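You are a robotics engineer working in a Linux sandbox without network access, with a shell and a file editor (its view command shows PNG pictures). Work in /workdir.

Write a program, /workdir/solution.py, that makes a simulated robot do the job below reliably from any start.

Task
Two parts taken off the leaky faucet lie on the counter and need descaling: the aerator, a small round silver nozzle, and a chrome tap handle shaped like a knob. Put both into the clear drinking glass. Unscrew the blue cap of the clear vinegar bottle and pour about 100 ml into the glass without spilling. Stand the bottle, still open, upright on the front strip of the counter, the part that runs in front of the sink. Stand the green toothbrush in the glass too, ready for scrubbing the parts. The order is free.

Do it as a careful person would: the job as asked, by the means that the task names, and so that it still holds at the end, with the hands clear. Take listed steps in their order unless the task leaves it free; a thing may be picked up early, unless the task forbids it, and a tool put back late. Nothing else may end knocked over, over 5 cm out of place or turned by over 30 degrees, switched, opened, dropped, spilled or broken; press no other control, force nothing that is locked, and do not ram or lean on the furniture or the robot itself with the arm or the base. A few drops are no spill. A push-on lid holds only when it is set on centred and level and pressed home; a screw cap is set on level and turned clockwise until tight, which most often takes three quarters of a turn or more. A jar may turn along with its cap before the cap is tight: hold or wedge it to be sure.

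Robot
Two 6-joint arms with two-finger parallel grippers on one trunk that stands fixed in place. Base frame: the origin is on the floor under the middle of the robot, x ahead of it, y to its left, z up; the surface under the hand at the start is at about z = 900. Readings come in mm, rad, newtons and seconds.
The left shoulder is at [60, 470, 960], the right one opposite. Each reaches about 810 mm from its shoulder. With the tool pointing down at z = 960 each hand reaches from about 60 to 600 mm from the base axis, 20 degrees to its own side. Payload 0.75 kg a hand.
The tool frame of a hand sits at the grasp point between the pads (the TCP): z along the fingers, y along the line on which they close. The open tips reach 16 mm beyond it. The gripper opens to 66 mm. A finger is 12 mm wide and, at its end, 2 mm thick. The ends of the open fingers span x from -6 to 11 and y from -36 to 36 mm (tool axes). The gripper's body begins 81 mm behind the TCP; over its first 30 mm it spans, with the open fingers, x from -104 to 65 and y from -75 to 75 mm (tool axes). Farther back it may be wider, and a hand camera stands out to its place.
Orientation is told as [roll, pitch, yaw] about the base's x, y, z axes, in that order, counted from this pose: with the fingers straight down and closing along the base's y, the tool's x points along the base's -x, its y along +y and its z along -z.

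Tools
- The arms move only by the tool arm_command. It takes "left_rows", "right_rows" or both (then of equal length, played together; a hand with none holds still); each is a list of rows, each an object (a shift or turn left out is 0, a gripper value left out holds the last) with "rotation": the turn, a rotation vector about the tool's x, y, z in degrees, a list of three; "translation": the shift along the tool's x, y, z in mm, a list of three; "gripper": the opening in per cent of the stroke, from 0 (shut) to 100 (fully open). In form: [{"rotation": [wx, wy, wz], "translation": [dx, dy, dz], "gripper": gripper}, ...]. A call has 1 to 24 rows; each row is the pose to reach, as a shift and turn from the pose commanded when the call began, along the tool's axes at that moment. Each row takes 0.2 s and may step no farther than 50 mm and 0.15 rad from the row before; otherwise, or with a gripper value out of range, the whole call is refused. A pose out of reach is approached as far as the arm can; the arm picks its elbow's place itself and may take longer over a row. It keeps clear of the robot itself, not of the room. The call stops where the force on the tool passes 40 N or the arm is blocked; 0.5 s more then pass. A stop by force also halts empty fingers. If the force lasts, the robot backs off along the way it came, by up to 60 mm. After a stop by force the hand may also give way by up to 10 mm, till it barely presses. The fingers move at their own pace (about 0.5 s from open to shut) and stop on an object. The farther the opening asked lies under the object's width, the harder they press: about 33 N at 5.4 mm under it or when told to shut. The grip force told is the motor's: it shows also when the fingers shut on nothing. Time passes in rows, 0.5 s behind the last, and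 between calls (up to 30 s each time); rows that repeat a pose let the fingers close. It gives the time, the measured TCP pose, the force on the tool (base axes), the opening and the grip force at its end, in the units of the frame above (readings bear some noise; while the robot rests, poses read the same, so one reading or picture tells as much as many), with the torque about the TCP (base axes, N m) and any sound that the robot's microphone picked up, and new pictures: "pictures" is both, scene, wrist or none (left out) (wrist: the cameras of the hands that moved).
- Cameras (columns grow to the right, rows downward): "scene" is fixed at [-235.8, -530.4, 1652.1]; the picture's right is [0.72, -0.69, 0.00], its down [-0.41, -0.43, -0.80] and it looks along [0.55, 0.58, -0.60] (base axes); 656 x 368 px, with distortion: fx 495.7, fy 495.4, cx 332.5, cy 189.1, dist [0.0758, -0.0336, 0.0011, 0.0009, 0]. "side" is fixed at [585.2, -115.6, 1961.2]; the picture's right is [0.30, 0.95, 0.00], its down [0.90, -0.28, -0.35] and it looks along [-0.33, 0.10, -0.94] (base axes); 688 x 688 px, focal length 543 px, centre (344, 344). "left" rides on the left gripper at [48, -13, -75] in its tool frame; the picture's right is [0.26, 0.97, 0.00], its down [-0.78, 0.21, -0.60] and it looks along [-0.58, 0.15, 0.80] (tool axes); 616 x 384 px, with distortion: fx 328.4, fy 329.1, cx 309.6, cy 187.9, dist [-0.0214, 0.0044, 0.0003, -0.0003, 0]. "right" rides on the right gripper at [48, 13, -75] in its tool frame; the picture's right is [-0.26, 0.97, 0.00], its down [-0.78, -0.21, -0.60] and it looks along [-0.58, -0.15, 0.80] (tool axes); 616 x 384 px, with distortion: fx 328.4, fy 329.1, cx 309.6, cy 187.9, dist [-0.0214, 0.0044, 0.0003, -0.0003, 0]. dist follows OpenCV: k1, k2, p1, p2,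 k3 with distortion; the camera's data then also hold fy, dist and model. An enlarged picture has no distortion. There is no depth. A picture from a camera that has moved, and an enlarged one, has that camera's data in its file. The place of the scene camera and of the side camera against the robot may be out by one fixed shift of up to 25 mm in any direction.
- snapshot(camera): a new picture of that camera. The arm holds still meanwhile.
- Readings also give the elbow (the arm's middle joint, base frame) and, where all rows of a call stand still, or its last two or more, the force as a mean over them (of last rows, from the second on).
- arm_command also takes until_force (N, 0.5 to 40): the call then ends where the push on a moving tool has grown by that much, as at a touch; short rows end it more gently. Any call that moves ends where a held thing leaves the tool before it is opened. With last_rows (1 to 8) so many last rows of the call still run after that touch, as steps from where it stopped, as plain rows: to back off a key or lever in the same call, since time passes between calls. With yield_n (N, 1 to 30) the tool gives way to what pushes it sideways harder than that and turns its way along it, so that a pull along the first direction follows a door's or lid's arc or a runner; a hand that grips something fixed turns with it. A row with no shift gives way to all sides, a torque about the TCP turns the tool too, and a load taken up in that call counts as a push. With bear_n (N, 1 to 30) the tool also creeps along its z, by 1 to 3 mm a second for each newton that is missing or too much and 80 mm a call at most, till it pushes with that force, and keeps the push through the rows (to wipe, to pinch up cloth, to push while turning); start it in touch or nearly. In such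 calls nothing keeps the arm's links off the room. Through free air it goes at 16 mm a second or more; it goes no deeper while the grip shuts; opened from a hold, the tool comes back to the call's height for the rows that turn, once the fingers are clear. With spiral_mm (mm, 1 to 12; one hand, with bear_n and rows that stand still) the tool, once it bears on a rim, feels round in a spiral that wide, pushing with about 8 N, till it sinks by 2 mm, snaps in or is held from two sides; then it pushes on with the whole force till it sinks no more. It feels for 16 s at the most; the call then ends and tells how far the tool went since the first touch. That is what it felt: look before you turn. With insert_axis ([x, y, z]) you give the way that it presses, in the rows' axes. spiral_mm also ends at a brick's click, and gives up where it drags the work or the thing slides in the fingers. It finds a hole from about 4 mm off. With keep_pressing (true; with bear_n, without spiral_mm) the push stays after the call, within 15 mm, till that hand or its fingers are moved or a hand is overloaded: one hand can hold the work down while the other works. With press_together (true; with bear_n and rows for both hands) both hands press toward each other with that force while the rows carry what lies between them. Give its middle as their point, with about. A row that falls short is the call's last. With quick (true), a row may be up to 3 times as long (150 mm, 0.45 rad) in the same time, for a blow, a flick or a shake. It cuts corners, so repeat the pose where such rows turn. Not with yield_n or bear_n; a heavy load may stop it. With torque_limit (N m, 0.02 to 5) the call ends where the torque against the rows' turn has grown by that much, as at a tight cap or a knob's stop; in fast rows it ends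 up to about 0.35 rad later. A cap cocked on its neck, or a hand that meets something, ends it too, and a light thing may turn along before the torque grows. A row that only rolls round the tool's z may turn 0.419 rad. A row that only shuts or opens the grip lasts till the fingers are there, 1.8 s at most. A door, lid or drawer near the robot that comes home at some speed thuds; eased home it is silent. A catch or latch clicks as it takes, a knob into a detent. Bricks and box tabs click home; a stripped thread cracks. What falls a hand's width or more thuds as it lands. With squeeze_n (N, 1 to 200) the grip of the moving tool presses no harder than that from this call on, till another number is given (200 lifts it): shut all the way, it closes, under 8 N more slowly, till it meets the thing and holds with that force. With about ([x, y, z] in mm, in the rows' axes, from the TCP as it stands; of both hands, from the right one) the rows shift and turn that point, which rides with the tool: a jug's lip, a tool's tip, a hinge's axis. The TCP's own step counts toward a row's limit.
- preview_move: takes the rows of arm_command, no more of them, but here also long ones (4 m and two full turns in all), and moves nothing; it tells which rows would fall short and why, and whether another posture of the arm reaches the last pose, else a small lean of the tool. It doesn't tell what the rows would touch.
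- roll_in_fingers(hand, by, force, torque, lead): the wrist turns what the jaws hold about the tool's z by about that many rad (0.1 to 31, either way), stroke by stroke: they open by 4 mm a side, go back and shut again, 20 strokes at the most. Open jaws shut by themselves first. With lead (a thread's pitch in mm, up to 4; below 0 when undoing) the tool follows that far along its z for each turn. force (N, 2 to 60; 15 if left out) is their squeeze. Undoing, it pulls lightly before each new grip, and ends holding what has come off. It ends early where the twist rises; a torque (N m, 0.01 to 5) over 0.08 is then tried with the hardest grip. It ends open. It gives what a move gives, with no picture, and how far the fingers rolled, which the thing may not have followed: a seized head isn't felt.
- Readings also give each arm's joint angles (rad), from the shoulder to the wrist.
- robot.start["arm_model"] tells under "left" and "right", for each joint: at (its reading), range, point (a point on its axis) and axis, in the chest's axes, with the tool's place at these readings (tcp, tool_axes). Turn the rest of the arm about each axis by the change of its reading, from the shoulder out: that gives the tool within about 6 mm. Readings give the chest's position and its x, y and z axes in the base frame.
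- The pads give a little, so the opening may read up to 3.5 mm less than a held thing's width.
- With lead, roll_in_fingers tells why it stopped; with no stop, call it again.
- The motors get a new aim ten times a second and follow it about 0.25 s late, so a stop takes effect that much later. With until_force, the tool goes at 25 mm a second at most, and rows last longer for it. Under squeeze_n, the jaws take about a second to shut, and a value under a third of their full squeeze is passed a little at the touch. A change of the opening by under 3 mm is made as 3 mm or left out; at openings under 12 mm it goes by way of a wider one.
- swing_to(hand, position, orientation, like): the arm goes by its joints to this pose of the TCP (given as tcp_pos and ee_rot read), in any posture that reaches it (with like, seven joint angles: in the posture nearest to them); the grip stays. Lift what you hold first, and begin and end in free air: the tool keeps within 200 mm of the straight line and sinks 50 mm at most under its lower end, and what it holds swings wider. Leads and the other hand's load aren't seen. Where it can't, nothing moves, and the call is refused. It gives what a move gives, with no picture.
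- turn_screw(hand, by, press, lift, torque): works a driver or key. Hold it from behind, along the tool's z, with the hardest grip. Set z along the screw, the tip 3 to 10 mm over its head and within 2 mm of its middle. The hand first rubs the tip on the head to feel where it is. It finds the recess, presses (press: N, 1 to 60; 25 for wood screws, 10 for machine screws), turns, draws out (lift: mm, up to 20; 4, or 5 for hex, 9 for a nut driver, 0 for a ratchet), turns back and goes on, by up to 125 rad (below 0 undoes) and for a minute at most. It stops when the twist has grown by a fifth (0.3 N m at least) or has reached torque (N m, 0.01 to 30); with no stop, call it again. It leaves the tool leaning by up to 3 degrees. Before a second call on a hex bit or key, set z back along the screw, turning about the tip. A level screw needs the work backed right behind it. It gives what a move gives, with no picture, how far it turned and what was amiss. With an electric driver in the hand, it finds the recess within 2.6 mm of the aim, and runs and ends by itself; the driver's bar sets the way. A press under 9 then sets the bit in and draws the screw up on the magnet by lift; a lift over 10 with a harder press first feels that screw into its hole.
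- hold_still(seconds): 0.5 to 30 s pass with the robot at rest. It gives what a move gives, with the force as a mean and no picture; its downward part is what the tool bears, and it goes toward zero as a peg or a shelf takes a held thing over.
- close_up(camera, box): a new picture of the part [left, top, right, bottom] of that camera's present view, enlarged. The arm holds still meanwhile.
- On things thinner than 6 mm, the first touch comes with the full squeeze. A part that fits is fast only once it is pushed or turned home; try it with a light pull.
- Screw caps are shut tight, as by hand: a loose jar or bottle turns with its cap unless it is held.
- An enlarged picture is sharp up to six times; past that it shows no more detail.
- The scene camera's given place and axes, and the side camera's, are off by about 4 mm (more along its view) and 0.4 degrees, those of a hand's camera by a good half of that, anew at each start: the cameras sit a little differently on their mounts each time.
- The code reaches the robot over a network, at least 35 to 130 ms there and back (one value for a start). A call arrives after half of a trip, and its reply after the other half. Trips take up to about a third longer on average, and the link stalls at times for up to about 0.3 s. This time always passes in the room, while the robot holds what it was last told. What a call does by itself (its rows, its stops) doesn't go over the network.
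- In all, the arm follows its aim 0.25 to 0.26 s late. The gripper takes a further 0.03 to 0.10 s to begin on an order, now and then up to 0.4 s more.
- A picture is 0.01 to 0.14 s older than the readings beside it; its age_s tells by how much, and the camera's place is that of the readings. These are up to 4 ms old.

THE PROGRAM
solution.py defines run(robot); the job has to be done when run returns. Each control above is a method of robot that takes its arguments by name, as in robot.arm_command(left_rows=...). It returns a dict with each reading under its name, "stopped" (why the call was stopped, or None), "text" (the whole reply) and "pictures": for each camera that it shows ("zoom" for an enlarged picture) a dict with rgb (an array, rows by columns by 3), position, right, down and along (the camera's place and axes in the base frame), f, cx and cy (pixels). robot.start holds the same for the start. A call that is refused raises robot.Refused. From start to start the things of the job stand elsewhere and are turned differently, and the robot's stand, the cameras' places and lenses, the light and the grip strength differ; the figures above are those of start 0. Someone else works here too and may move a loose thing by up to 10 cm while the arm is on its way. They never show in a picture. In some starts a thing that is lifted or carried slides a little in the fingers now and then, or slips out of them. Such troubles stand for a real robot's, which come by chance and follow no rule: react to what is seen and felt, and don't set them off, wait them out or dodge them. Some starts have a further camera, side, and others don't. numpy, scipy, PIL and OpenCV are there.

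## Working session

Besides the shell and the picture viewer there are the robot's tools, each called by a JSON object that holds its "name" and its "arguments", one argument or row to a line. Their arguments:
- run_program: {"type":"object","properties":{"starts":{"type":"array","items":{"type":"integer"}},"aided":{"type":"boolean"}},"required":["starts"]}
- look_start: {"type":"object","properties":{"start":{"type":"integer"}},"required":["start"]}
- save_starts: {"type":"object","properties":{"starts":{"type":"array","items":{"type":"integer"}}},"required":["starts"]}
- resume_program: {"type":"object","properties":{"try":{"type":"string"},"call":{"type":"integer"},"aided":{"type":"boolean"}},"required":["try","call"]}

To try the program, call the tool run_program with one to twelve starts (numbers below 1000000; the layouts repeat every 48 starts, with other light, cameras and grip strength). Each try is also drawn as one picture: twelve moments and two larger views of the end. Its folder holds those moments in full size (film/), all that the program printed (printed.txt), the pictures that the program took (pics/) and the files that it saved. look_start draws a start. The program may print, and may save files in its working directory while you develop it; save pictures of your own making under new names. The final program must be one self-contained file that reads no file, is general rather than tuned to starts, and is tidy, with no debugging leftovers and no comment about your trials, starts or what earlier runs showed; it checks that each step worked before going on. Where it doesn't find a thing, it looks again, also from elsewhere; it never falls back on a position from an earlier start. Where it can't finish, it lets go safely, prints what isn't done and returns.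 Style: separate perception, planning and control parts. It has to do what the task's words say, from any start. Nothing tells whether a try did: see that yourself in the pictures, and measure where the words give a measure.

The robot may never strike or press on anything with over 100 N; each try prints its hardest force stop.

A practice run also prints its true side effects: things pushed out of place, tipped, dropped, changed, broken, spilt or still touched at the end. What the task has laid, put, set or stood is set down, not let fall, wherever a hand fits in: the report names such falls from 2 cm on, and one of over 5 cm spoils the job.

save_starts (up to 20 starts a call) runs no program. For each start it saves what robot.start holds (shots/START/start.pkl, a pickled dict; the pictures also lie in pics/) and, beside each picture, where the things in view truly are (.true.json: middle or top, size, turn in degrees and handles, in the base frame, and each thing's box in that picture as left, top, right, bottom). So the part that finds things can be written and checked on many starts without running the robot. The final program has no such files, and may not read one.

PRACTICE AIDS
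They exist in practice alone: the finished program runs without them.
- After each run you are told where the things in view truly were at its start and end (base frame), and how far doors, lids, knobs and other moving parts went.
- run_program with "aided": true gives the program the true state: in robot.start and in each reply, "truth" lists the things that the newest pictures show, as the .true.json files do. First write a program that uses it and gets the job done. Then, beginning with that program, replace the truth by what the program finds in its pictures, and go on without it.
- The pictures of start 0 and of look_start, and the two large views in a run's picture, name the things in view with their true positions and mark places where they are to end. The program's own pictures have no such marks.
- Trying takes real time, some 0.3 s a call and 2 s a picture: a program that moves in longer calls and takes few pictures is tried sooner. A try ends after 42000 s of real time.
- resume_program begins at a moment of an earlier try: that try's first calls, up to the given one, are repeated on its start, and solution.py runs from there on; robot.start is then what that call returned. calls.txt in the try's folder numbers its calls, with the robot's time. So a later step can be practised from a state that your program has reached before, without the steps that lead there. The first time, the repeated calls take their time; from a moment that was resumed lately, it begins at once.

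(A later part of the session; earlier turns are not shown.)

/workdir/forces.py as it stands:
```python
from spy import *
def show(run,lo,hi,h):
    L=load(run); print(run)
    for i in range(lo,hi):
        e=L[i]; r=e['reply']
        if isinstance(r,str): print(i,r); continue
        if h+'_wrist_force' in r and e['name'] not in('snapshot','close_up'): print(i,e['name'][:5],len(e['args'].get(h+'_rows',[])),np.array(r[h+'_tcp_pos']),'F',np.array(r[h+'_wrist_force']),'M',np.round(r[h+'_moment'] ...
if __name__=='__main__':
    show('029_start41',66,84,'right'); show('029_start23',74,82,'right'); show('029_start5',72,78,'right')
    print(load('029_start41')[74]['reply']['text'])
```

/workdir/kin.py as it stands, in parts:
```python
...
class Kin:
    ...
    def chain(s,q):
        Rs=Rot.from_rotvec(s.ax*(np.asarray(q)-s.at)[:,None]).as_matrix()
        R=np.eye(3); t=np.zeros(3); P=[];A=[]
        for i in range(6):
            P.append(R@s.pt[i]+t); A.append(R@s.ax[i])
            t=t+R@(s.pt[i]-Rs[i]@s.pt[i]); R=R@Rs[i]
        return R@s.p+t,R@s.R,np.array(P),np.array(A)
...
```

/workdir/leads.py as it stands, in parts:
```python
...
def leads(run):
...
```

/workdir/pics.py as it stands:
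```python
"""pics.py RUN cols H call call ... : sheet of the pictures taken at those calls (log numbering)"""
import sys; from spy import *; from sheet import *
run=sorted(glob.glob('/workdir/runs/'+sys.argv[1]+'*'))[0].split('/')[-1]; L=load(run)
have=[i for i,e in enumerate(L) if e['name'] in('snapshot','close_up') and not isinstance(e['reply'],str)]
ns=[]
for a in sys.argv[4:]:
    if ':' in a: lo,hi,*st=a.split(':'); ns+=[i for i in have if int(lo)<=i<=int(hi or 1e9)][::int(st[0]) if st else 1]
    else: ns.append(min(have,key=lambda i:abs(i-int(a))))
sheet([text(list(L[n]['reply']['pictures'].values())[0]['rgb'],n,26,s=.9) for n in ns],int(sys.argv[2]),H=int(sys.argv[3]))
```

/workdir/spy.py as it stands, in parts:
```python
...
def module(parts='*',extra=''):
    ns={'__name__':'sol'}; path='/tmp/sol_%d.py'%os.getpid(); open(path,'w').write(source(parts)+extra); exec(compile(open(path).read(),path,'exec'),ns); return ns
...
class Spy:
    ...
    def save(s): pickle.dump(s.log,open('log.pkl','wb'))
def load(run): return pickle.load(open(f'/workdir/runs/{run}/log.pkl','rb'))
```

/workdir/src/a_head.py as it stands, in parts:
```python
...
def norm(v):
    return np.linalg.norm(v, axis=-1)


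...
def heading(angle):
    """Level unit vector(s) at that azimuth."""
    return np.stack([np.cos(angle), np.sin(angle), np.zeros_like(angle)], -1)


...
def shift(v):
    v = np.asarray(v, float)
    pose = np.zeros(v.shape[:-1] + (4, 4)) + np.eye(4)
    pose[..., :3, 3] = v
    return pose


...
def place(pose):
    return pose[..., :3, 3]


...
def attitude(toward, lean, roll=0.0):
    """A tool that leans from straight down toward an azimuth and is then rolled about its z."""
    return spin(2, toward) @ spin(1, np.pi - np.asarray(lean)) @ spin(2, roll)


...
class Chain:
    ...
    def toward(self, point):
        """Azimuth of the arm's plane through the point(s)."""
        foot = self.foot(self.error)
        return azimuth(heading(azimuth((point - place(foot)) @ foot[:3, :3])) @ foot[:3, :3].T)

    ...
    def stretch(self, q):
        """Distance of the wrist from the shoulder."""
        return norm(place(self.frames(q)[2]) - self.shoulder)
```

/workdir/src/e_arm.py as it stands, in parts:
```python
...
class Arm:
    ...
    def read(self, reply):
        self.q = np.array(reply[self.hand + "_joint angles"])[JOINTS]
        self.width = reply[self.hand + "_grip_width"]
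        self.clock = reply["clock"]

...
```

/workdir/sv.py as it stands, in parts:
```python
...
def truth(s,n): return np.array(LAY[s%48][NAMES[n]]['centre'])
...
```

```bash
cd /workdir; cat spy.py sv.py t_plan.py leads.py
```

```text
"""dev: logs every call of a run, and replays logged calls"""
import pickle,time,builtins,traceback,glob,os,numpy as np
np.set_printoptions(precision=1,suppress=True,linewidth=170)
def source(parts='*'):
    return ''.join(open(f).read() for f in sorted(glob.glob('/workdir/src/%s_*.py'%parts)))
def module(parts='*',extra=''):
    ns={'__name__':'sol'}; path='/tmp/sol_%d.py'%os.getpid(); open(path,'w').write(source(parts)+extra); exec(compile(open(path).read(),path,'exec'),ns); return ns
class End(BaseException): pass
class Spy:
    def __init__(s,robot,old=None,upto=0):
        s.robot=robot; s.old=old; s.upto=upto; s.start=old[0]['reply'] if old else robot.start; s.log=[dict(name='start',args={},reply=s.start)]
        s.Refused=robot.Refused if robot else type('Refused',(Exception,),{}); s.calls=0
    def __getattr__(s,name):
        def call(**k):
            n=len(s.log)
            if s.old and s.calls<s.upto:
                if n>=len(s.old): raise End()
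                e=s.old[n]
                if e['name']!=name: print('replay differs at',n,e['name'],name); raise End()
                r=e['reply']
            elif s.robot is None: raise End()
            else:
                try: r=getattr(s.robot,name)(**k)
                except s.Refused as err: r=str(err)
            s.log.append(dict(name=name,args=k,reply=r)); s.calls+=1
            if isinstance(r,str): raise s.Refused(r)
            return r
        return call
    def save(s): pickle.dump(s.log,open('log.pkl','wb'))
def load(run): return pickle.load(open(f'/workdir/runs/{run}/log.pkl','rb'))
from spy import *; from sheet import *
import types
globals().update({k:v for k,v in module().items() if not k.startswith('__')})
LAY=pickle.load(open('/workdir/layouts.pkl','rb'))
STARTS=[7,23,32,35,41,53]; RUN="023"
NAMES={'cap':'vinegar bottle','bottle':'vinegar bottle','glass':'glass','aerator':'aerator','knob':'cold tap handle','toothbrush':'toothbrush'}
def truth(s,n): return np.array(LAY[s%48][NAMES[n]]['centre'])
def views(run):
    L=load(run); r=types.SimpleNamespace(start=L[0]['reply']); arms={h:Arm(r,h) for h in('left','right')}; V=[]
    for e in L[1:]:
        if isinstance(e['reply'],str): continue
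        if 'clock' in e['reply'] and 'left_joint angles' in e['reply'] and e['name'] not in('snapshot','close_up'):
            for a in arms.values(): a.read(e['reply'])
        if e['name'] in('snapshot','close_up') and e['args']['camera'] in arms:
            a=arms[e['args']['camera']]; V.append(View(a.camera,list(e['reply']['pictures'].values())[0],a.q)); V[-1].hand=a.hand; V[-1].clock=e['reply'].get('clock',a.clock); V[-1].width=a.width
    return arms,V
def calibrated(run):
    import os
    arms,V=views(run); cams=[a.camera for a in arms.values()]
    for c in cams:
        px=np.concatenate([v.rgb[::4,::4].reshape(-1,3) for v in V if v.camera is c]); g=px.sum(1); c.white=np.median(px[g>=np.percentile(g,75)],0)
    f=f'/workdir/runs/{run}/cal.pkl'
    if not os.path.exists(f):
        tips=[fingertips([v for v in V if v.camera is c]) for c in cams]; S={k:sightings(V,k) for k in('bottle','glass','toothbrush')}
        for tol in(45,8): calibrate(cams,tips,[(*agree(S[k],LEVEL[k],tol),.3) for k in S])
        pickle.dump([(c.chain.error,c.skew) for c in cams],open(f,'wb'))
    for c,e in zip(cams,pickle.load(open(f,'rb'))): c.chain.error,c.skew=e
    return arms,V
def learned(run):
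    """arms, views (with .call), scene after the survey"""
    import os
    arms,V=views(run); f=f'/workdir/runs/{run}/learn.pkl'; cams=[a.camera for a in arms.values()]; sc=Scene()
    calls=[i for i,e in enumerate(load(run)) if e['name'] in('snapshot','close_up') and not isinstance(e['reply'],str) and e['args']['camera'] in arms]
    for v,c in zip(V,calls): v.call=c
    if not os.path.exists(f):
        sc.learn(cams,V[:18]); pickle.dump(([(c.chain.error,c.skew,c.white) for c in cams],sc.__dict__),open(f,'wb'))
    cal,sc.__dict__=pickle.load(open(f,'rb'))
    for c,e in zip(cams,cal): c.chain.error,c.skew,c.white=e
    return arms,{v.call:v for v in V},sc
from sv import *
import time,sys
ST=pickle.load(open('/workdir/shots/0/start.pkl','rb'))
def scene_of(s):
    L=LAY[s%48]; sc=Scene(); top=L.get('counter front strip',{'top':[435,-50]})['top']; sc.edge=top[0]-140; sc.sink=top[1]
    for k in THINGS:
        t=L[NAMES[k]]; c=np.array(t['centre']); yaw=deg(t['yaw'])
        if k=='toothbrush': c=c-37*heading(yaw)
        if k=='knob': c=c-4*heading(yaw)
        sc.things[k]=standing(c,yaw)
    if 'scrubbing brush' in L:
        t=L['scrubbing brush']; sc.clutter=carry(standing(np.array(t['centre']),deg(t['yaw'])),np.stack(grid(np.arange(-90,91,10.),np.arange(-40,41,10.),np.arange(5,90,10.)),-1))
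    return sc
def perturb(sc,s):
    rng=np.random.default_rng(s); k=THINGS[rng.integers(5)]
    for _ in range(200):
        T=shift(heading(rng.uniform(0,7))*rng.uniform(40,100))@sc.things[k]; p=carry(T,SHAPES[k])
        if cKDTree(np.vstack([sc.clutter,*sc.points([k])])[:,:2]).query(p[:,:2])[0].min()>30 and p[:,0].min()>sc.edge+5 and p[:,0].max()<sc.edge+275: sc.things[k]=T; print(end=''); sc.moved=k; return
def d(p): 
    return 'az%.0f lean%.0f'%(np.degrees(facing(p)),np.degrees(np.arctan2(-p[2,0],-p[2,2])))
if __name__=='__main__':
  for s in (map(int,sys.argv[1:]) if sys.argv[1:] else range(48)):
    sc=scene_of(s)
    if s>=48: perturb(sc,s)
    r=types.SimpleNamespace(start=ST); arms=[Arm(r,h) for h in('left','right')]; P=Planner(sc,arms); out=[]; t=time.time()
    for a in arms: a.goal=a.q=PARK
    for kind,use in(('bottle',P.pour),('aerator',P.drop),('knob',P.drop),('toothbrush',P.stand)):
        try:
            for i in range(3):
                arm,pose,held=P.grasp(kind,use); o=use(arm,held)
                if o.pose is not None: break
                o=P.relay(arm,held,use); sc.things[kind]=o.pose@held.pose; out.append('RELAY%.0f'%o.merit)
            m=P.grasps(arm,kind,sc.things[kind]); m=m[2][np.argmin(abs(m[0]-pose).sum((1,2)))]
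            out.append(f'{kind[:2]}:{arm.hand[0]} {m:.0f}/{o.merit:.0f}')
            del sc.things[kind]
            if 1:
                way=pouring(sc.things['glass'],held,*o.pose,POUR_TILTS) if kind=='bottle' else np.array([insertion(held,o.pose)[0],*between(*insertion(held,o.pose),45)])
                qs=arm.chain.solve(way); arm.held=held; arm.goal=qs[0]; w=P.other(arm); arm.width=WIDTH[kind][1]
                try:
                    q=P.viewpoint(w,{'bottle':105,'toothbrush':135}.get(kind,105),qs); P.route(w,q); e=place(w.camera.pose(q))-place(sc.things['glass'])-UP*105
                    out.append('V%.0f/%.0f/%.0f'%(norm(e),np.degrees(np.arcsin(e[2]/norm(e))),np.degrees(wrap(azimuth(-e)-facing(way[0])))))
                except Setback as e: out.append('NOVIEW '+str(e))
                arm.held=None; arm.goal=PARK; arm.width=66
            if kind=='bottle':
                out.append('st%.0f'%P.station(arm,held).merit); c=Held('cap',shift((0,0,18))@spin(1,np.pi)); o=P.rest(P.other(arm),c); sc.things['cap']=o.pose@c.pose
                o=P.rest(arm,held); sc.things['bottle']=o.pose@held.pose; out.append('rest%.0f@%.0f'%(o.merit,place(sc.things['bottle'])[1]-sc.sink))
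            elif kind!='toothbrush': out.append('z%.0f l%.0f'%(carry(o.pose@held.pose,SHAPES[kind])[:,2].min(),np.degrees(np.arccos(-o.pose[2,2]))))
        except Setback as e: out.append('FAIL '+str(e))
    print(s,getattr(sc,'moved',''),'%.0fs'%(time.time()-t),*out,flush=True)
from sv import *
import glob
def leads(run):
    L=load(run); out=[]
    for h in('left','right'):
        a=Arm(types.SimpleNamespace(start=L[0]['reply']),h); c=a.chain; c.limits=c.limits+[-.2,.2]; cmd=c.as_read(a.q)
        for i,e in enumerate(L[1:],1):
            r=e['reply']; A=e['args']
            if isinstance(r,str): continue
            if e['name']=='swing_to' and A['hand']==h: aim=np.delete(A['like'],2); cmd=c.as_read(aim)
            elif h+'_rows' in A:
                row=A[h+'_rows'][-1]; cmd=cmd@shift(row['translation'])@turn(deg(row['rotation'])); f=c.fore; c.fore=f; aim=c.solve(cmd)
            else: continue
            q0=a.q; a.read(r)
            if r['stopped']: cmd=c.as_read(a.q); continue
            if e['name']=='swing_to': continue
            fr=c.frames(a.q); ax=fr[0][:3,1]; F=np.array(r[h+'_wrist_force']); M=np.array(r[h+'_moment']); P=[place(f) for f in fr]
            tq=[(np.cross(P[3]-p,F)/1000+M)@ax for p in P[:3]]
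            rad=lambda p,o:np.cross(p-o,[0,0,-9.81e-3])@ax
            g=[.8*rad((P[0]+P[1])/2,P[0])+.8*rad((P[1]+P[2])/2,P[0])+.9*rad((P[2]+P[3])/2,P[0]), .8*rad((P[1]+P[2])/2,P[1])+.9*rad((P[2]+P[3])/2,P[1])]
            out.append((i,h=='left',50<a.width<55.5 and r[h+'_gripper_force']>15,*np.degrees(a.q-q0)[1:3],*np.degrees(aim-a.q)[1:3],*tq[:2],*g,rad(P[3],P[0]),rad(P[3],P[1]),c.stretch(a.q),norm(F)))
    return np.array(out,float)
if __name__=='__main__':
  for run in sorted(glob.glob('runs/02[89]_*')):
    D=leads(run[5:]); D=D[~np.isnan(D).any(1)]; i,left,bot,d1,d2,l1,l2,t1,t2,g1,g2,r1,r2,span,F=D.T
    for hand in(1,0):
        m=(left==hand)&(bot==0); co=np.linalg.lstsq(np.c_[l1,g1,0*g1+1][m],t1[m],rcond=None)[0]; res=t1-np.c_[l1,g1,0*g1+1]@co
        co2=np.linalg.lstsq(np.c_[l2,g2,0*g1+1][m],t2[m],rcond=None)[0]
        print(run[5:],'LR'[1-hand],'k1',co.round(2).tolist(),'sd %.2f'%res[m].std(),'k2',co2.round(2).tolist(),end=' ')
        m=(left==hand)&(bot==1)&(g1>8)&(l1<-2); 
        if m.any(): print('| bottle g,lead,d,t,res',[np.round([g1[k],l1[k],d1[k],t1[k],res[k]],1).tolist() for k in np.where(m)[0][np.argsort(-g1[m])[:2]]],end='')
        print()
```

```bash
cd /workdir; cat > t_l.py <<'E'
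from leads import *
import sys
np.set_printoptions(precision=2,suppress=True,linewidth=200)
print('call left bot d1 d2 lead1 lead2 tq1 tq2 g1 g2 r1 r2 span F')
for run,lo,hi in (('029_start41',66,100),('029_start23',72,90),('029_start5',72,80),('029_start19',66,84)):
    D=leads(run); print(run)
    for d in D[(D[:,0]>=lo)&(D[:,0]<=hi)]: print(' '.join('%6.1f'%x for x in d))
E
python t_l.py
```

```text
call left bot d1 d2 lead1 lead2 tq1 tq2 g1 g2 r1 r2 span F
029_start41
  67.0    0.0    0.0   13.5  -24.2   -0.2   -1.5   -0.9    2.9    9.9    4.7    7.4    4.9  566.9   28.9
  68.0    0.0    0.0    0.6   -1.2   -0.5   -0.7   -2.6    0.3   10.0    4.7    7.4    4.9  569.1   16.3
  69.0    0.0    0.0   -0.2    1.3   -3.1   -0.7    4.5   -1.1    9.9    4.7    7.4    4.9  566.6   33.3
  70.0    0.0    0.0   -0.5    0.0   -2.7   -1.5    6.1    4.3    9.9    4.7    7.4    4.9  566.6    9.8
  71.0    0.0    0.0    4.1    5.2   -0.3   -0.2   -3.9   -3.0   10.0    4.5    7.4    4.8  556.3    7.8
  72.0    0.0    1.0    0.0    0.0   -0.3   -0.2   -3.6   -1.6   10.0    4.5    7.4    4.8  556.3    6.8
  73.0    0.0    1.0   -0.1   -2.5   -6.1   -1.5   16.5    7.6   10.1    4.6    7.4    4.8  561.4   30.8
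  77.0    0.0    1.0    0.2   -3.0   -5.7   -0.4   18.8    8.4   10.1    4.6    7.4    4.8  565.3   36.8
  81.0    0.0    1.0    0.0   -3.4   -5.3   -0.3   18.0    8.1   10.1    4.7    7.5    4.9  570.1   35.2
  85.0    0.0    1.0    0.0   -3.4   -5.1   -0.8   16.8    7.6   10.1    4.7    7.5    4.9  574.8   33.1
  89.0    0.0    1.0    0.0   -4.6   -4.8   -0.1   16.6    7.8   10.2    4.7    7.5    4.9  580.1   31.6
  99.0    0.0    1.0   -0.2   -4.6   -4.7   -0.0   14.3    6.9   10.2    4.7    7.5    4.9  580.3   25.3
029_start23
  72.0    0.0    0.0    0.7   -0.9   -0.8   -0.2   -2.7    0.2   10.2    4.7    7.5    4.9  579.1   19.1
  73.0    0.0    0.0    0.0    0.3   -3.5    0.5    4.7   -0.8   10.2    4.7    7.5    4.9  578.6   38.7
  74.0    0.0    0.0   -0.9    1.0   -3.2    0.0    4.4   -1.2   10.2    4.7    7.5    4.9  577.0   38.4
  75.0    0.0    0.0    3.7    5.9   -0.4   -0.1   -3.6   -2.9   10.2    4.6    7.5    4.8  566.7    9.5
  76.0    0.0    1.0    0.0    0.3   -0.4   -0.4   -3.2   -1.3   10.2    4.6    7.5    4.8  566.1    8.5
  77.0    0.0    1.0   -0.1   -2.7   -6.0   -1.8   16.9    8.5   10.3    4.6    7.5    4.8  571.1   28.7
  81.0    0.0    1.0    0.2   -3.3   -5.6   -0.2   16.7    8.0   10.3    4.6    7.5    4.9  574.5   30.9
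  85.0    0.0    1.0    0.0   -3.6   -5.2   -0.4   16.9    8.0   10.3    4.7    7.6    4.9  578.9   32.0
  89.0    0.0    1.0    0.0   -4.0   -4.9   -0.5   17.7    8.6   10.3    4.7    7.6    4.9  582.9   33.0
029_start5
  80.0    1.0    0.0    0.5    0.4   -0.2   -0.3   -0.9   -1.4    2.1    3.0    2.6    3.0  551.2    5.8
  72.0    0.0    0.0   -0.1    0.2   -3.0    0.2    5.6   -0.1    9.2    4.6    7.0    4.8  530.6   23.1
  73.0    0.0    0.0   -0.1    0.2   -3.2    0.3    4.7   -0.8    9.2    4.6    7.0    4.8  530.0   25.0
  74.0    0.0    0.0    4.9    4.3   -0.4    0.1   -2.8   -2.1    9.4    4.3    7.0    4.6  518.6    5.5
  75.0    0.0    1.0    0.1    0.1   -0.5   -0.0   -3.4   -1.4    9.4    4.3    7.0    4.6  518.3    6.3
  76.0    0.0    1.0   -2.8   -2.1   -4.0   -1.1    9.9    6.1    9.3    4.5    7.0    4.7  524.0   14.4
  77.0    0.0    1.0  -18.2   25.7   -3.2   -0.1    6.3    0.2    7.6    4.2    6.1    4.5  443.3   20.4
  78.0    0.0    1.0   -0.1   -0.4   -3.2   -0.9    7.8    5.6    7.6    4.3    6.1    4.5  444.8   12.8
  79.0    0.0    1.0   -0.1    0.2   -3.1   -0.0    5.8   -0.2    7.6    4.3    6.1    4.5  444.0   20.1
029_start19
  66.0    1.0    0.0    9.7  -13.2   -0.0   -1.0   -1.2    2.6    6.4    4.1    5.5    4.4  383.5   14.2
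  67.0    1.0    0.0    0.3   -0.3   -0.3   -0.8   -1.7    2.3    6.4    4.1    5.5    4.4  384.7   14.4
  68.0    1.0    0.0   -0.1    0.3   -2.2   -0.2    4.2   -0.7    6.4    4.1    5.5    4.4  383.5   16.2
  69.0    1.0    0.0   -0.2    0.0   -2.1   -0.9    3.9    2.0    6.4    4.1    5.5    4.4  383.5    7.2
  70.0    1.0    0.0    7.9    3.8   -0.1    0.0   -3.0   -2.8    6.7    3.6    5.5    4.1  367.8    7.0
  71.0    1.0    1.0    0.1    0.1   -0.2   -0.1   -4.1   -2.5    6.7    3.6    5.5    4.1  367.3    8.6
  72.0    1.0    1.0   -4.6   -1.9   -2.8   -1.1    7.4    5.4    6.5    3.9    5.5    4.3  375.2   13.8
  73.0    1.0    1.0   16.6  -26.6   -0.7   -1.5   -0.6    3.6    8.4    4.3    6.5    4.6  474.5   20.3
  74.0    1.0    1.0    1.7    0.7   -1.0   -0.0   -1.9   -1.9    8.5    4.2    6.5    4.5  472.3    5.4
  75.0    1.0    1.0   -0.3    0.2   -3.4   -0.2    7.8    1.1    8.4    4.2    6.5    4.5  471.7   23.4
  76.0    1.0    1.0   -0.4   -0.1   -3.3   -1.3    8.2    5.7    8.4    4.2    6.5    4.5  471.9   12.7
  77.0    1.0    1.0    0.0   -0.1   -0.6   -1.3   -2.1    1.0    8.4    4.2    6.5    4.5  472.3   11.9
  78.0    1.0    1.0    0.6    0.3   -0.6   -0.6   -1.8   -1.4    8.4    4.2    6.5    4.5  471.3    4.0
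  79.0    1.0    1.0    0.4    0.0   -0.7   -0.7   -1.5    0.1    8.5    4.2    6.5    4.5  471.3    6.3
  80.0    1.0    1.0    0.2    0.4   -0.7   -0.3   -1.7   -1.6    8.5    4.1    6.5    4.5  470.0    4.4
  81.0    1.0    1.0    0.2    0.0   -0.5   -1.4   -1.0    2.9    8.5    4.1    6.5    4.5  470.0   17.1
  82.0    1.0    1.0    0.5   -0.3   -0.8   -1.0   -1.1    2.9    8.5    4.1    6.5    4.5  470.9   17.6
  83.0    1.0    1.0    0.2    0.6   -0.6   -0.2   -2.7   -2.3    8.5    4.1    6.5    4.4  469.0    5.9
  84.0    1.0    1.0    0.1    0.1   -0.4   -0.8   -2.6   -0.3    8.5    4.1    6.5    4.4  468.6    8.0
```

```bash
cd /workdir; cat > t_d.py <<'E'
from sv import *
S=np.array([[60,470],[60,-470]])
for s in range(48):
    o=[]
    for k in ('bottle','glass','aerator','knob','toothbrush'):
        c=truth(s,k)[:2]; d=norm(S-c); o.append('%s %4.0f %4.0f'%(k[:2],*d))
    print('%2d'%s,' | '.join(o))
E
python t_d.py
```

```text
 0 bo  538  640 | gl  653  551 | ae  763  318 | kn  753  463 | to  381  744
 1 bo  511  692 | gl  568  590 | ae  797  569 | kn  759  437 | to  366  794
 2 bo  462  738 | gl  568  622 | ae  721  547 | kn  573  470 | to  296  828
 3 bo  532  682 | gl  676  569 | ae  803  474 | kn  691  462 | to  501  809
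 4 bo  599  652 | gl  697  581 | ae  800  566 | kn  588  542 | to  380  782
 5 bo  443  697 | gl  627  601 | ae  696  472 | kn  792  431 | to  406  859
 6 bo  511  686 | gl  567  585 | ae  697  412 | kn  657  480 | to  345  889
 7 bo  539  707 | gl  589  586 | ae  684  455 | kn  767  336 | to  392  720
 8 bo  449  775 | gl  699  552 | ae  541  524 | kn  690  388 | to  291  896
 9 bo  528  644 | gl  641  518 | ae  709  589 | kn  785  515 | to  354  755
10 bo  618  776 | gl  645  587 | ae  763  490 | kn  886  519 | to  420  813
11 bo  657  608 | gl  610  481 | ae  846  321 | kn  795  507 | to  350  874
12 bo  548  580 | gl  666  617 | ae  820  395 | kn  663  380 | to  379  708
13 bo  579  737 | gl  692  671 | ae  901  513 | kn  825  512 | to  507  901
14 bo  658  601 | gl  773  582 | ae  968  415 | kn  866  303 | to  486  744
15 bo  549  737 | gl  731  604 | ae  862  481 | kn  675  523 | to  374  786
16 bo  448  704 | gl  565  616 | ae  633  552 | kn  611  426 | to  401  817
17 bo  519  661 | gl  677  494 | ae  830  354 | kn  640  435 | to  465  762
18 bo  635  711 | gl  818  690 | ae 1017  576 | kn  746  556 | to  462  883
19 bo  548  799 | gl  804  539 | ae  759  608 | kn  896  509 | to  541  947
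20 bo  701  665 | gl  843  582 | ae  896  466 | kn  723  524 | to  467  872
21 bo  508  686 | gl  657  576 | ae  579  537 | kn  735  507 | to  447  963
22 bo  595  670 | gl  696  603 | ae  822  537 | kn  831  354 | to  403  781
23 bo  411  749 | gl  695  535 | ae  585  493 | kn  737  420 | to  367 1033
24 bo  539  661 | gl  671  608 | ae  654  415 | kn  690  455 | to  446  897
25 bo  523  641 | gl  647  566 | ae  898  339 | kn  707  347 | to  346  786
26 bo  489  724 | gl  618  593 | ae  827  450 | kn  700  530 | to  322  926
27 bo  680  619 | gl  914  556 | ae  799  487 | kn  781  395 | to  490  806
28 bo  521  678 | gl  581  585 | ae  865  522 | kn  695  474 | to  551  802
29 bo  587  689 | gl  646  505 | ae  677  578 | kn  782  429 | to  420 1008
30 bo  589  743 | gl  687  594 | ae  714  509 | kn  839  529 | to  515  771
31 bo  511  693 | gl  653  558 | ae  864  366 | kn  698  364 | to  378  885
32 bo  533  794 | gl  690  575 | ae  842  572 | kn  560  700 | to  389  911
33 bo  606  662 | gl  700  536 | ae  812  454 | kn  839  565 | to  510  799
34 bo  439  742 | gl  654  577 | ae  714  339 | kn  801  310 | to  381  690
35 bo  492  672 | gl  571  713 | ae  765  414 | kn  606  450 | to  308  983
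36 bo  557  600 | gl  709  571 | ae  706  451 | kn  848  392 | to  379  901
37 bo  509  737 | gl  643  600 | ae  903  393 | kn  789  409 | to  391  912
38 bo  586  729 | gl  633  627 | ae  740  566 | kn  792  409 | to  488  798
39 bo  550  716 | gl  829  590 | ae  919  524 | kn  803  447 | to  372  834
40 bo  539  697 | gl  458  669 | ae  678  501 | kn  637  475 | to  341 1034
41 bo  710  740 | gl  871  654 | ae  920  451 | kn  880  489 | to  489  903
42 bo  538  596 | gl  687  557 | ae  724  382 | kn  810  336 | to  354  876
43 bo  567  658 | gl  646  526 | ae  741  365 | kn  836  287 | to  289  856
44 bo  601  615 | gl  643  498 | ae  828  463 | kn  761  349 | to  333  868
45 bo  572  673 | gl  606  523 | ae  897  420 | kn  714  391 | to  398  871
46 bo  531  670 | gl  600  581 | ae  838  329 | kn  697  441 | to  514  747
47 bo  520  683 | gl  709  524 | ae  887  442 | kn  620  434 | to  432  891
```

```bash
cd /workdir; cat solution.py; sed -n 72,82p runs/029_start5/calls.txt | cut -c1-120; cat > x2.py <<'E'
import sys; sys.path.insert(0,'/workdir')
from spy import *; import types
def go(robot,old,hand):
    ns=module(); globals().update({k:v for k,v in ns.items() if not k.startswith('__') and k not in('run',)})
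    L=load(old); r=Spy(robot); r.start=L[0]['reply']
    a=Arm(r,hand); a.read(robot.start); a.held=Held('bottle',np.eye(4)); a.goal=a.aim=a.q
    rep=r.swing_to(hand=hand,position=list(robot.start[hand+'_tcp_pos']),orientation=list(robot.start[hand+'_ee_rot']),like=list(robot.start[hand+'_joint angles'])); a.read(rep)
    T=a.pose; tw=a.chain.toward(place(T)); S=a.chain.shoulder
    def at(rad,z): return shift(S*[1,1,0]+heading(tw)*rad+UP*z)@attitude(tw,np.pi/2)
    def tr(f,*x):
        try: f(*x)
        except Setback as e: print('  stop',str(e)[:60])
    tr(a.glide,at(600,1230))
    for rad in (640,680,700,715,730,745):
        tr(a.glide,at(rad,1190)); q0=a.q.copy()
        for k in range(2):
            aim=a.aim.copy(); aim[1]=a.q[1]-deg(6.5); tr(a.send,[(a.aim+aim)/2,aim,aim]); rep=r.log[-1]['reply']
            print(rad,'span %.0f moved %.2f lead %.2f'%(a.chain.stretch(a.q),np.degrees(a.q-q0)[1],np.degrees(a.aim-a.q)[1]),'F',rep[hand+'_wrist_force'],'z %.0f'%place(a.pose)[2])
        a.goal=a.q
    r.save()
E
cat > solution.py <<'E'
import sys; sys.path.insert(0,'/workdir')
import x2
def run(robot): x2.go(robot,'029_start5','right')
E
```

```text
import sys; sys.path.insert(0,'/workdir')
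import devrun
def run(robot): devrun.go(robot)
72 91.6 s arm_command
73 92.6 s arm_command
74 95.7 s arm_command
75 97.4 s arm_command
76 99.1 s arm_command
77 101.3 s arm_command
78 102.2 s arm_command
79 103.2 s arm_command
80 104.3 s arm_command
81 106.9 s swing_to
82 108.2 s hold_still
```

{"name": "resume_program", "arguments": {
  "try": "029_start5",
  "call": 77
}}

```text
start 5: the program ran to its end; ended at 132 s after 20 calls; force stops 4, the hardest at 40 N; side effects: vinegar is still touched; picture: runs/030_start5/film.png
truly, at the start (base frame, mm): aerator middle [396.0, -139.0, 905.0], turned -102.0 degrees; glass middle [455.0, -17.0, 955.0], turned 114.0 degrees; cold tap handle middle [421.0, -235.0, 924.0], turned 13.0 degrees; vinegar bottle middle [371.0, 154.0, 1009.0], turned 125.0 degrees; counter front strip top [385.0, 0.0, 900.0], turned -90.0 degrees; toothbrush middle [431.0, 305.0, 908.0], turned -128.0 degrees; vinegar bottle cap middle [371.0, 154.0, 1113.0], turned 125.0 degrees; scrubbing brush middle [560.0, 399.0, 942.0], turned -87.0 degrees
truly, at the end (base frame, mm): aerator middle [396.0, -139.0, 905.0], turned -102.0 degrees; glass middle [455.0, -17.0, 955.0], turned 114.0 degrees; cold tap handle middle [421.0, -235.0, 924.0], turned 13.0 degrees; vinegar bottle middle [249.0, 229.0, 1200.0], turned 137.0 degrees; counter front strip top [385.0, 0.0, 900.0], turned -90.0 degrees; toothbrush middle [431.0, 305.0, 908.0], turned -128.0 degrees; vinegar bottle cap middle [255.0, 224.0, 1304.0], turned 137.0 degrees; scrubbing brush middle [560.0, 399.0, 942.0], turned -87.0 degrees
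640 span 498 moved -3.55 lead -2.95 F [4.0, 7.5, -7.8] z 1233
640 span 498 moved -7.16 lead -2.89 F [5.3, 12.8, -3.9] z 1273
680 span 533 moved -3.44 lead -3.06 F [2.4, 5.3, -9.9] z 1231
680 span 533 moved -6.82 lead -3.12 F [2.3, 4.3, -10.0] z 1271
700 span 551 moved -3.27 lead -3.23 F [2.2, 11.7, -7.6] z 1230
700 span 550 moved -6.88 lead -2.89 F [4.2, 27.0, 3.8] z 1272
715 span 565 moved -3.21 lead -3.29 F [0.4, 5.2, -8.7] z 1228
715 span 565 moved -6.42 lead -3.29 F [4.7, 10.6, -6.0] z 1267
  stop the right arm stopped: stopped in row 3 (right hand): the fo
730 span 577 moved -0.11 lead 0.00 F [-2.7, -9.0, -4.7] z 1190
  stop the right arm stopped: stopped in row 3 (right hand): the fo
730 span 576 moved -0.29 lead 0.00 F [-3.2, -15.9, -8.3] z 1188
  stop the right arm stopped: stopped in row 3 (right hand): the fo
745 span 592 moved 0.00 lead 0.00 F [-5.7, -25.9, -12.7] z 1200
  stop the right arm stopped: stopped in row 5 (right hand): the fo
745 span 593 moved -0.23 lead 0.00 F [1.2, 6.9, 3.0] z 1206
```

```bash
cd /workdir; ./lg 029_start19 "drop aerator" | cut -c1-150 | head -90; cat runs/029_start19/printed.txt | head
```

```text
#277 drop aerator
  #277 take aerator
   #283 refine aerator -> True P[546, -107, 900] ring 0.437
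   #288 refine aerator -> True P[546, -108, 900] ring 0.425
    !! swing Setback the right arm stopped: stopped (right hand): the held thing left the tool; the commanded pose is now the meas
   !! swing Setback the right arm stopped: stopped (right hand): the held thing left the tool; the commanded pose is now the measu
  !! watch Setback the right arm stopped: stopped (right hand): the held thing left the tool; the commanded pose is now the measur
 !! bring Setback the right arm stopped: stopped (right hand): the held thing left the tool; the commanded pose is now the measure
!! drop Setback the right arm stopped: stopped (right hand): the held thing left the tool; the commanded pose is now the measured 
#309 recover
#313 drop aerator
  #313 take aerator
   #313 search aerator
    #369 find aerator -> False None
    #417 find aerator -> False None
   !! search Setback the aerator is nowhere to be seen
  !! take Setback the aerator is nowhere to be seen
 !! bring Setback the aerator is nowhere to be seen
!! drop Setback the aerator is nowhere to be seen
#417 recover
#419 drop aerator
  #419 take aerator
   #419 search aerator
    #467 find aerator -> False None
    #521 find aerator -> False None
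   !! search Setback the aerator is nowhere to be seen
  !! take Setback the aerator is nowhere to be seen
 !! bring Setback the aerator is nowhere to be seen
!! drop Setback the aerator is nowhere to be seen
#521 recover
#523 drop aerator
  #523 take aerator
   #523 search aerator
    #571 find aerator -> False None
    #619 find aerator -> False None
   !! search Setback the aerator is nowhere to be seen
  !! take Setback the aerator is nowhere to be seen
 !! bring Setback the aerator is nowhere to be seen
!! drop Setback the aerator is nowhere to be seen
#619 recover
#621 clear_hands
#621 drop knob
  #621 take knob
   #628 refine knob -> True P[536, -285, 900] yaw -105 ring 0.406
   #633 refine knob -> True P[536, -286, 900] yaw -105 ring 0.407
   #650 refine glass -> True P[519, -191, 900] ring 0.625
  #650 watch R 105 -> True
 #661 area_in P[519, -191, 900] 50 -> 1.6e+03
#661 stand_brush
 #661 offer_brush
   #661 take toothbrush
    #671 refine toothbrush -> True P[566, 293, 900] yaw 65
    #676 refine toothbrush -> True P[567, 296, 900] yaw 66
   #689 put L P[436, 66, 919]
   #709 take toothbrush
    #718 refine toothbrush -> True P[436, 134, 900] yaw -90
    #723 refine toothbrush -> True P[437, 134, 900] yaw -90
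   !! take Setback the right hand has no hold on the toothbrush
  !! bring Setback the right hand has no hold on the toothbrush
 !! offer_brush Setback the right hand has no hold on the toothbrush
!! stand_brush Setback the right hand has no hold on the toothbrush
#738 recover
#744 stand_brush
 #744 offer_brush
   #744 take toothbrush
    #751 refine toothbrush -> True P[438, 134, 900] yaw -88
    #756 refine toothbrush -> True P[438, 134, 900] yaw -88
   !! take Setback the right hand has no hold on the toothbrush
  !! bring Setback the right hand has no hold on the toothbrush
 !! offer_brush Setback the right hand has no hold on the toothbrush
!! stand_brush Setback the right hand has no hold on the toothbrush
#771 recover
#777 stand_brush
 #777 offer_brush
   #777 take toothbrush
    #784 refine toothbrush -> True P[437, 134, 900] yaw -88
    #786 refine toothbrush -> True P[438, 134, 900] yaw -88
   !! take Setback the right hand has no hold on the toothbrush
  !! bring Setback the right hand has no hold on the toothbrush
 !! offer_brush Setback the right hand has no hold on the toothbrush
!! stand_brush Setback the right hand has no hold on the toothbrush
#801 recover
#807 stand_brush
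 #807 offer_brush
   #807 take toothbrush
    #812 refine toothbrush -> True P[442, 135, 900] yaw -91
    #817 refine toothbrush -> True P[442, 135, 900] yaw -91
   !! take Setback the right hand has no hold on the toothbrush
  !! bring Setback the right hand has no hold on the toothbrush
 !! offer_brush Setback the right hand has no hold on the toothbrush
The glass holds about 111 ml.
Setback: the right arm stopped: stopped (right hand): the held thing left the tool; the commanded pose is now the measured one.
Setback: the aerator is nowhere to be seen.
Setback: the aerator is nowhere to be seen.
Setback: the aerator is nowhere to be seen.
Setback: the right hand has no hold on the toothbrush.
Setback: the right hand has no hold on the toothbrush.
Setback: the right hand has no hold on the toothbrush.
Setback: the right hand has no hold on the toothbrush.
Not done: putting the aerator into the glass; standing the toothbrush in the glass.
```

```bash
cd /workdir; sed -n '/#288 refine/,/#313/p' runs/029_start19/log.txt | cut -c1-120; sed -n '/#723 refine/,/#744/p' runs/029_start19/log.txt | cut -c1-120; python - <<'E'
from forces import *
L=load('029_start19')
for i in range(300,311):
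    e=L[i]; r=e['reply']
    if isinstance(r,str): print(i,r[:200])
    else: print(i,e['name'],r['clock'],r['right_tcp_pos'],r['right_grip_width'],r['right_gripper_force'],[l for l in r['text'].split('\n') if 'sound' in l or 'hear' in l])
E
python pics.py 029_start19 3 300 288 718 723
```

```text
   #288 refine aerator -> True P[546, -108, 900] yaw 0
   #290 trim R ->  t=340 miss [-0.3, 0.3, -0.1] w=46.0
   #291 follow R arr ->  t=341 miss [0.9, -1.3, -1.1] w=46.0
   #294 trim R ->  t=344 miss [-0.2, -0.5, -2.0] w=46.0
    #295 follow R arr ->  t=345 miss [-0.6, -0.1, -2.0] w=46.0
    #296 follow R arr ->  t=346 miss [-0.6, -0.2, 0.4] w=46.0
    #297 follow R arr ->  t=347 miss [-0.1, 1.5, 3.1] w=46.2
    #298 follow R arr ->  t=347 miss [-0.3, 1.6, 5.3] w=46.2
   #298 sink R 45 -> True t=347 miss [-0.3, 1.6, 5.3] w=46.2
   #299 follow R arr ->  t=348 miss [-0.7, 0.3, 0.6] w=46.0
   #300 follow R arr ->  t=349 miss [0.5, -1.2, -0.6] w=46.0
   #301 grip R 0 ->  t=351 miss [0.9, -1.4, -0.2] w=23.1
   #302 follow R arr ->  t=352 miss [-0.8, -1.6, 1.0] w=23.1
   #303 grip L 66 ->  t=354 miss [-4.8, -1.3, 1.5] w=65.9
   #305 swing R q[52, -20, 45, 0, 60, 87] ->  t=357 miss [-1.7, -1.1, 2.3] w=23.1
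    #308 swing R q[42, 4, 48, 0, 71, 43] ->  t=360 miss [1.7, -0.1, -4.0] w=22.9
    !! swing Setback the right arm stopped: stopped (right hand): the held thing left the tool; the commanded pose is no
   !! swing Setback the right arm stopped: stopped (right hand): the held thing left the tool; the commanded pose is now
  !! watch Setback the right arm stopped: stopped (right hand): the held thing left the tool; the commanded pose is now 
 !! bring Setback the right arm stopped: stopped (right hand): the held thing left the tool; the commanded pose is now t
!! drop Setback the right arm stopped: stopped (right hand): the held thing left the tool; the commanded pose is now the
#309 recover 
 #312 grip R 28 ->  t=366 miss [0.3, 0.2, 2.9] w=27.9
#313 drop aerator
    #723 refine toothbrush -> True P[437, 134, 900] yaw -90
    #724 follow R arr ->  t=906 miss [0.7, 1.1, 3.0] w=34.2
    #727 trim R ->  t=909 miss [0.2, 1.6, 0.8] w=34.2
    #728 follow R arr ->  t=910 miss [-0.9, -0.3, -1.2] w=34.2
    #731 trim R ->  t=913 miss [0.4, 0.0, -0.6] w=34.2
     #732 follow R arr ->  t=914 miss [0.5, -0.2, 1.4] w=34.2
     #733 follow R arr ->  t=915 miss [0.8, -0.0, 0.3] w=34.2
     #734 follow R arr ->  t=915 miss [1.2, 0.7, 3.1] w=34.2
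     #735 follow R arr ->  t=916 miss [1.3, 1.2, 5.9] w=34.2
    #735 sink R 45 -> True t=916 miss [1.3, 1.2, 5.9] w=34.2
    #736 follow R arr ->  t=917 miss [1.0, 0.4, 0.2] w=33.8
    #737 follow R arr ->  t=918 miss [-0.3, 0.7, 1.8] w=34.2
    #738 grip R 0 ->  t=919 miss [0.4, 1.1, 4.1] w=0.0
   !! take Setback the right hand has no hold on the toothbrush
  !! bring Setback the right hand has no hold on the toothbrush
 !! offer_brush Setback the right hand has no hold on the toothbrush
!! stand_brush Setback the right hand has no hold on the toothbrush
#738 recover 
 #741 grip R 17 ->  t=923 miss [0.1, 1.3, 7.0] w=17.0
 #743 follow R arr ->  t=926 miss [0.9, -0.6, 2.6] w=17.0
 #744 follow R arr ->  t=927 miss [-0.3, 0.4, 4.0] w=17.0
300 arm_command 348.9 [540.0, -103.0, 921.0] 46.0 0.1 []
301 arm_command 350.6 [540.5, -103.2, 921.2] 23.1 32.8 []
302 arm_command 352.4 [539.3, -103.9, 965.8] 23.1 32.5 []
303 arm_command 353.5 [539.4, -103.6, 966.6] 23.1 33.1 []
304 swing_to 355.9 [231.2, -251.8, 1553.5] 23.1 33.3 []
305 hold_still 357.3 [230.7, -252.0, 1553.9] 23.1 33.1 []
306 it found no way there; nothing moved
307 swing_to 358.8 [419.5, -151.4, 1333.8] 22.9 33.2 []
308 hold_still 360.1 [420.5, -151.4, 1332.3] 22.9 32.5 []
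309 swing_to 361.8 [525.9, -177.7, 1080.2] 0.0 23.8 ['heard: thud']
310 hold_still 363.3 [526.2, -177.7, 1081.7] 0.0 24.2 []
```

View /workdir/v/a.png

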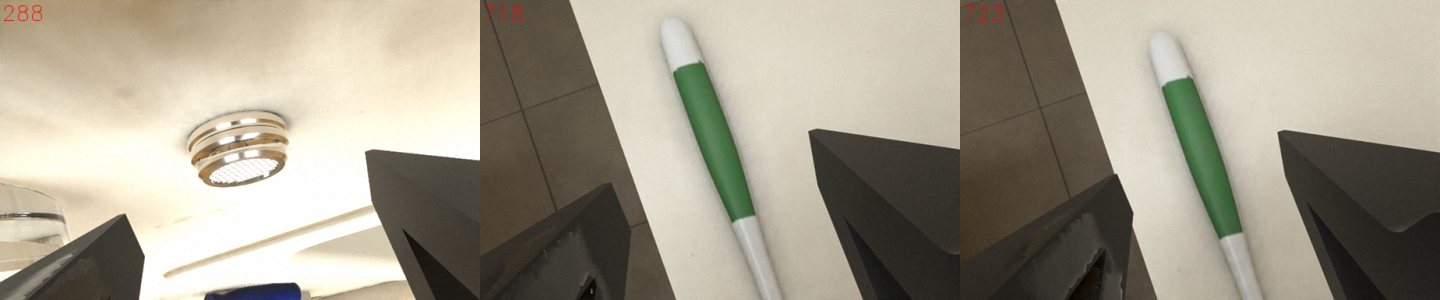

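```bash
cd /workdir; ls runs/029_start19 runs/029_start19/film; for r in 029_start2 029_start3 029_start5 029_start23 029_start41 028_start0 028_start1 028_start5; do echo $r; grep -A1 -B3 "grip [LR] 0 " runs/$r/log.txt | grep -v "sink\|^--\|trim" | awk '/grip [LR] 0 /{print p2; print p1; print; getline; print} {p2=p1; p1=$0}' | grep -o "#[0-9]* [a-z]* [LR]\|miss.*" | paste - - | paste - - - - | sed 's/miss//g; s/follow//g' | tail -n +3 | cut -c1-190; done
```

```text
runs/029_start19:
calls.txt
film
film.png
log.pkl
log.txt
pics
printed.txt
solution.py

runs/029_start19/film:
00_0s.png
01_39s.png
02_86s.png
03_122s.png
04_168s.png
05_237s.png
06_370s.png
07_509s.png
08_665s.png
09_776s.png
10_922s.png
11_1035s.png
029_start2
#238  R	 [-0.4, -0.6, 0.2] w=46.2	#239  R	 [-1.2, 0.7, -0.9] w=46.0	#240 grip R	 [-1.7, 1.2, -0.9] w=23.3	#241  R	 [-0.2, -0.2, -1.0] w=23.3
#274  R	 [-0.3, 0.5, -0.2] w=56.5	#275 grip R	 [0.0, 2.1, -0.4] w=34.0	#276  R	 [2.0, -1.6, -1.7] w=34.0	#345  L	 [-0.4, 0.1, 0.4] w=34.0
#346  L	 [0.5, -0.6, 0.8] w=34.0	#347 grip L	 [1.1, -1.0, 3.8] w=0.0	#375  L	 [0.2, -0.0, 0.0] w=33.8	#376  L	 [-1.3, 0.9, -1.8] w=34.0
#377 grip L	 [-0.9, -0.1, -0.5] w=8.0	#378  L	 [1.7, 0.7, -0.2] w=8.0		
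029_start3
#242  R	 [-0.1, -0.1, 0.1] w=45.9	#243  R	 [-0.2, -0.4, -1.4] w=45.9	#244 grip R	 [-0.2, -0.4, -0.2] w=23.2	#245  R	 [0.1, -0.0, 0.1] w=23.2
#280  R	 [0.7, 0.7, 0.1] w=56.3	#281 grip R	 [1.3, 2.5, 0.6] w=33.6	#282  R	 [1.3, 0.1, 0.4] w=33.6	#328  L	 [0.2, 1.0, -0.4] w=33.9
#329  L	 [-1.4, -0.2, -1.7] w=33.9	#330 grip L	 [-1.3, -1.0, 0.6] w=6.7	#331  L	 [0.2, 1.3, 1.4] w=6.7	
029_start5
#234  R	 [-0.5, -0.4, -0.1] w=46.1	#235  R	 [-0.1, -0.0, -0.5] w=46.1	#236 grip R	 [0.6, 0.1, 0.6] w=23.1	#237  R	 [0.9, 0.9, 0.6] w=23.1
#268  R	 [0.3, -0.6, 0.3] w=56.1	#269 grip R	 [1.2, 0.3, 1.4] w=33.7	#270  R	 [-0.1, -0.2, 0.6] w=33.7	#314  L	 [0.5, -0.9, -0.0] w=34.4
#315  L	 [-1.0, 0.1, -1.5] w=34.0	#316 grip L	 [-1.1, -0.1, -1.1] w=7.7	#317  L	 [0.6, -0.1, -1.2] w=7.7	
029_start23
#385  L	 [-0.3, -1.2, 0.6] w=34.0	#386 grip L	 [1.9, -1.2, 4.7] w=0.0	#417  L	 [-0.2, -0.3, 0.4] w=33.9	#418  L	 [-1.1, 0.1, -0.6] w=34.0
#419 grip L	 [-0.6, 0.6, -0.8] w=8.5	#420  L	 [0.3, 0.0, -0.3] w=8.5		
029_start41
028_start0
#244  R	 [-0.1, 0.3, -0.0] w=45.8	#245  R	 [0.2, 0.4, 0.9] w=45.8	#246 grip R	 [0.9, 0.2, 1.1] w=23.2	#247  R	 [0.2, -0.8, -0.8] w=23.2
#276  R	 [0.4, 1.9, 0.3] w=56.2	#277 grip R	 [0.2, 2.2, -0.2] w=33.6	#278  R	 [1.3, -1.4, 0.0] w=33.6	#360  L	 [1.0, -0.0, -0.2] w=33.8
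#361  L	 [-0.1, -0.3, -0.6] w=33.6	#362 grip L	 [-0.9, -0.1, -0.7] w=7.2	#363  L	 [-0.4, 1.2, 0.0] w=7.2	
028_start1
#307  R	 [0.2, -0.2, 0.4] w=46.0	#308  R	 [-0.5, 0.3, -1.1] w=46.0	#309 grip R	 [-0.0, 0.5, -0.5] w=23.2	#310  R	 [-0.2, -0.5, 0.1] w=23.2
#345  R	 [-0.9, -1.5, -1.0] w=56.2	#346 grip R	 [0.0, -1.4, -1.2] w=33.1	#347  R	 [-0.8, 1.5, -0.8] w=33.1	#390  L	 [1.4, -1.2, 0.7] w=33.6
#391  L	 [-0.7, 0.8, -0.6] w=33.9	#392 grip L	 [-0.7, 0.8, -0.6] w=7.6	#393  L	 [-1.3, 0.6, -1.6] w=7.6	
028_start5
#246  R	 [-0.2, 0.1, 1.1] w=46.1	#247  R	 [1.3, 0.7, 0.8] w=46.1	#248 grip R	 [1.3, 0.7, 0.8] w=23.2	#249  R	 [0.2, -0.9, 0.6] w=23.2
#431  R	 [0.6, 0.1, 1.0] w=56.1	#432 grip R	 [1.4, -0.2, 0.1] w=33.9	#433  R	 [0.3, 2.6, -0.6] w=33.9	#1029  L	 [0.7, -0.9, 0.2] w=34.6
#1030  L	 [-0.6, -0.1, -1.5] w=34.0	#1031 grip L	 [-1.3, 0.4, -0.9] w=7.1	#1032  L	 [-0.7, 1.0, -1.3] w=7.1	
```

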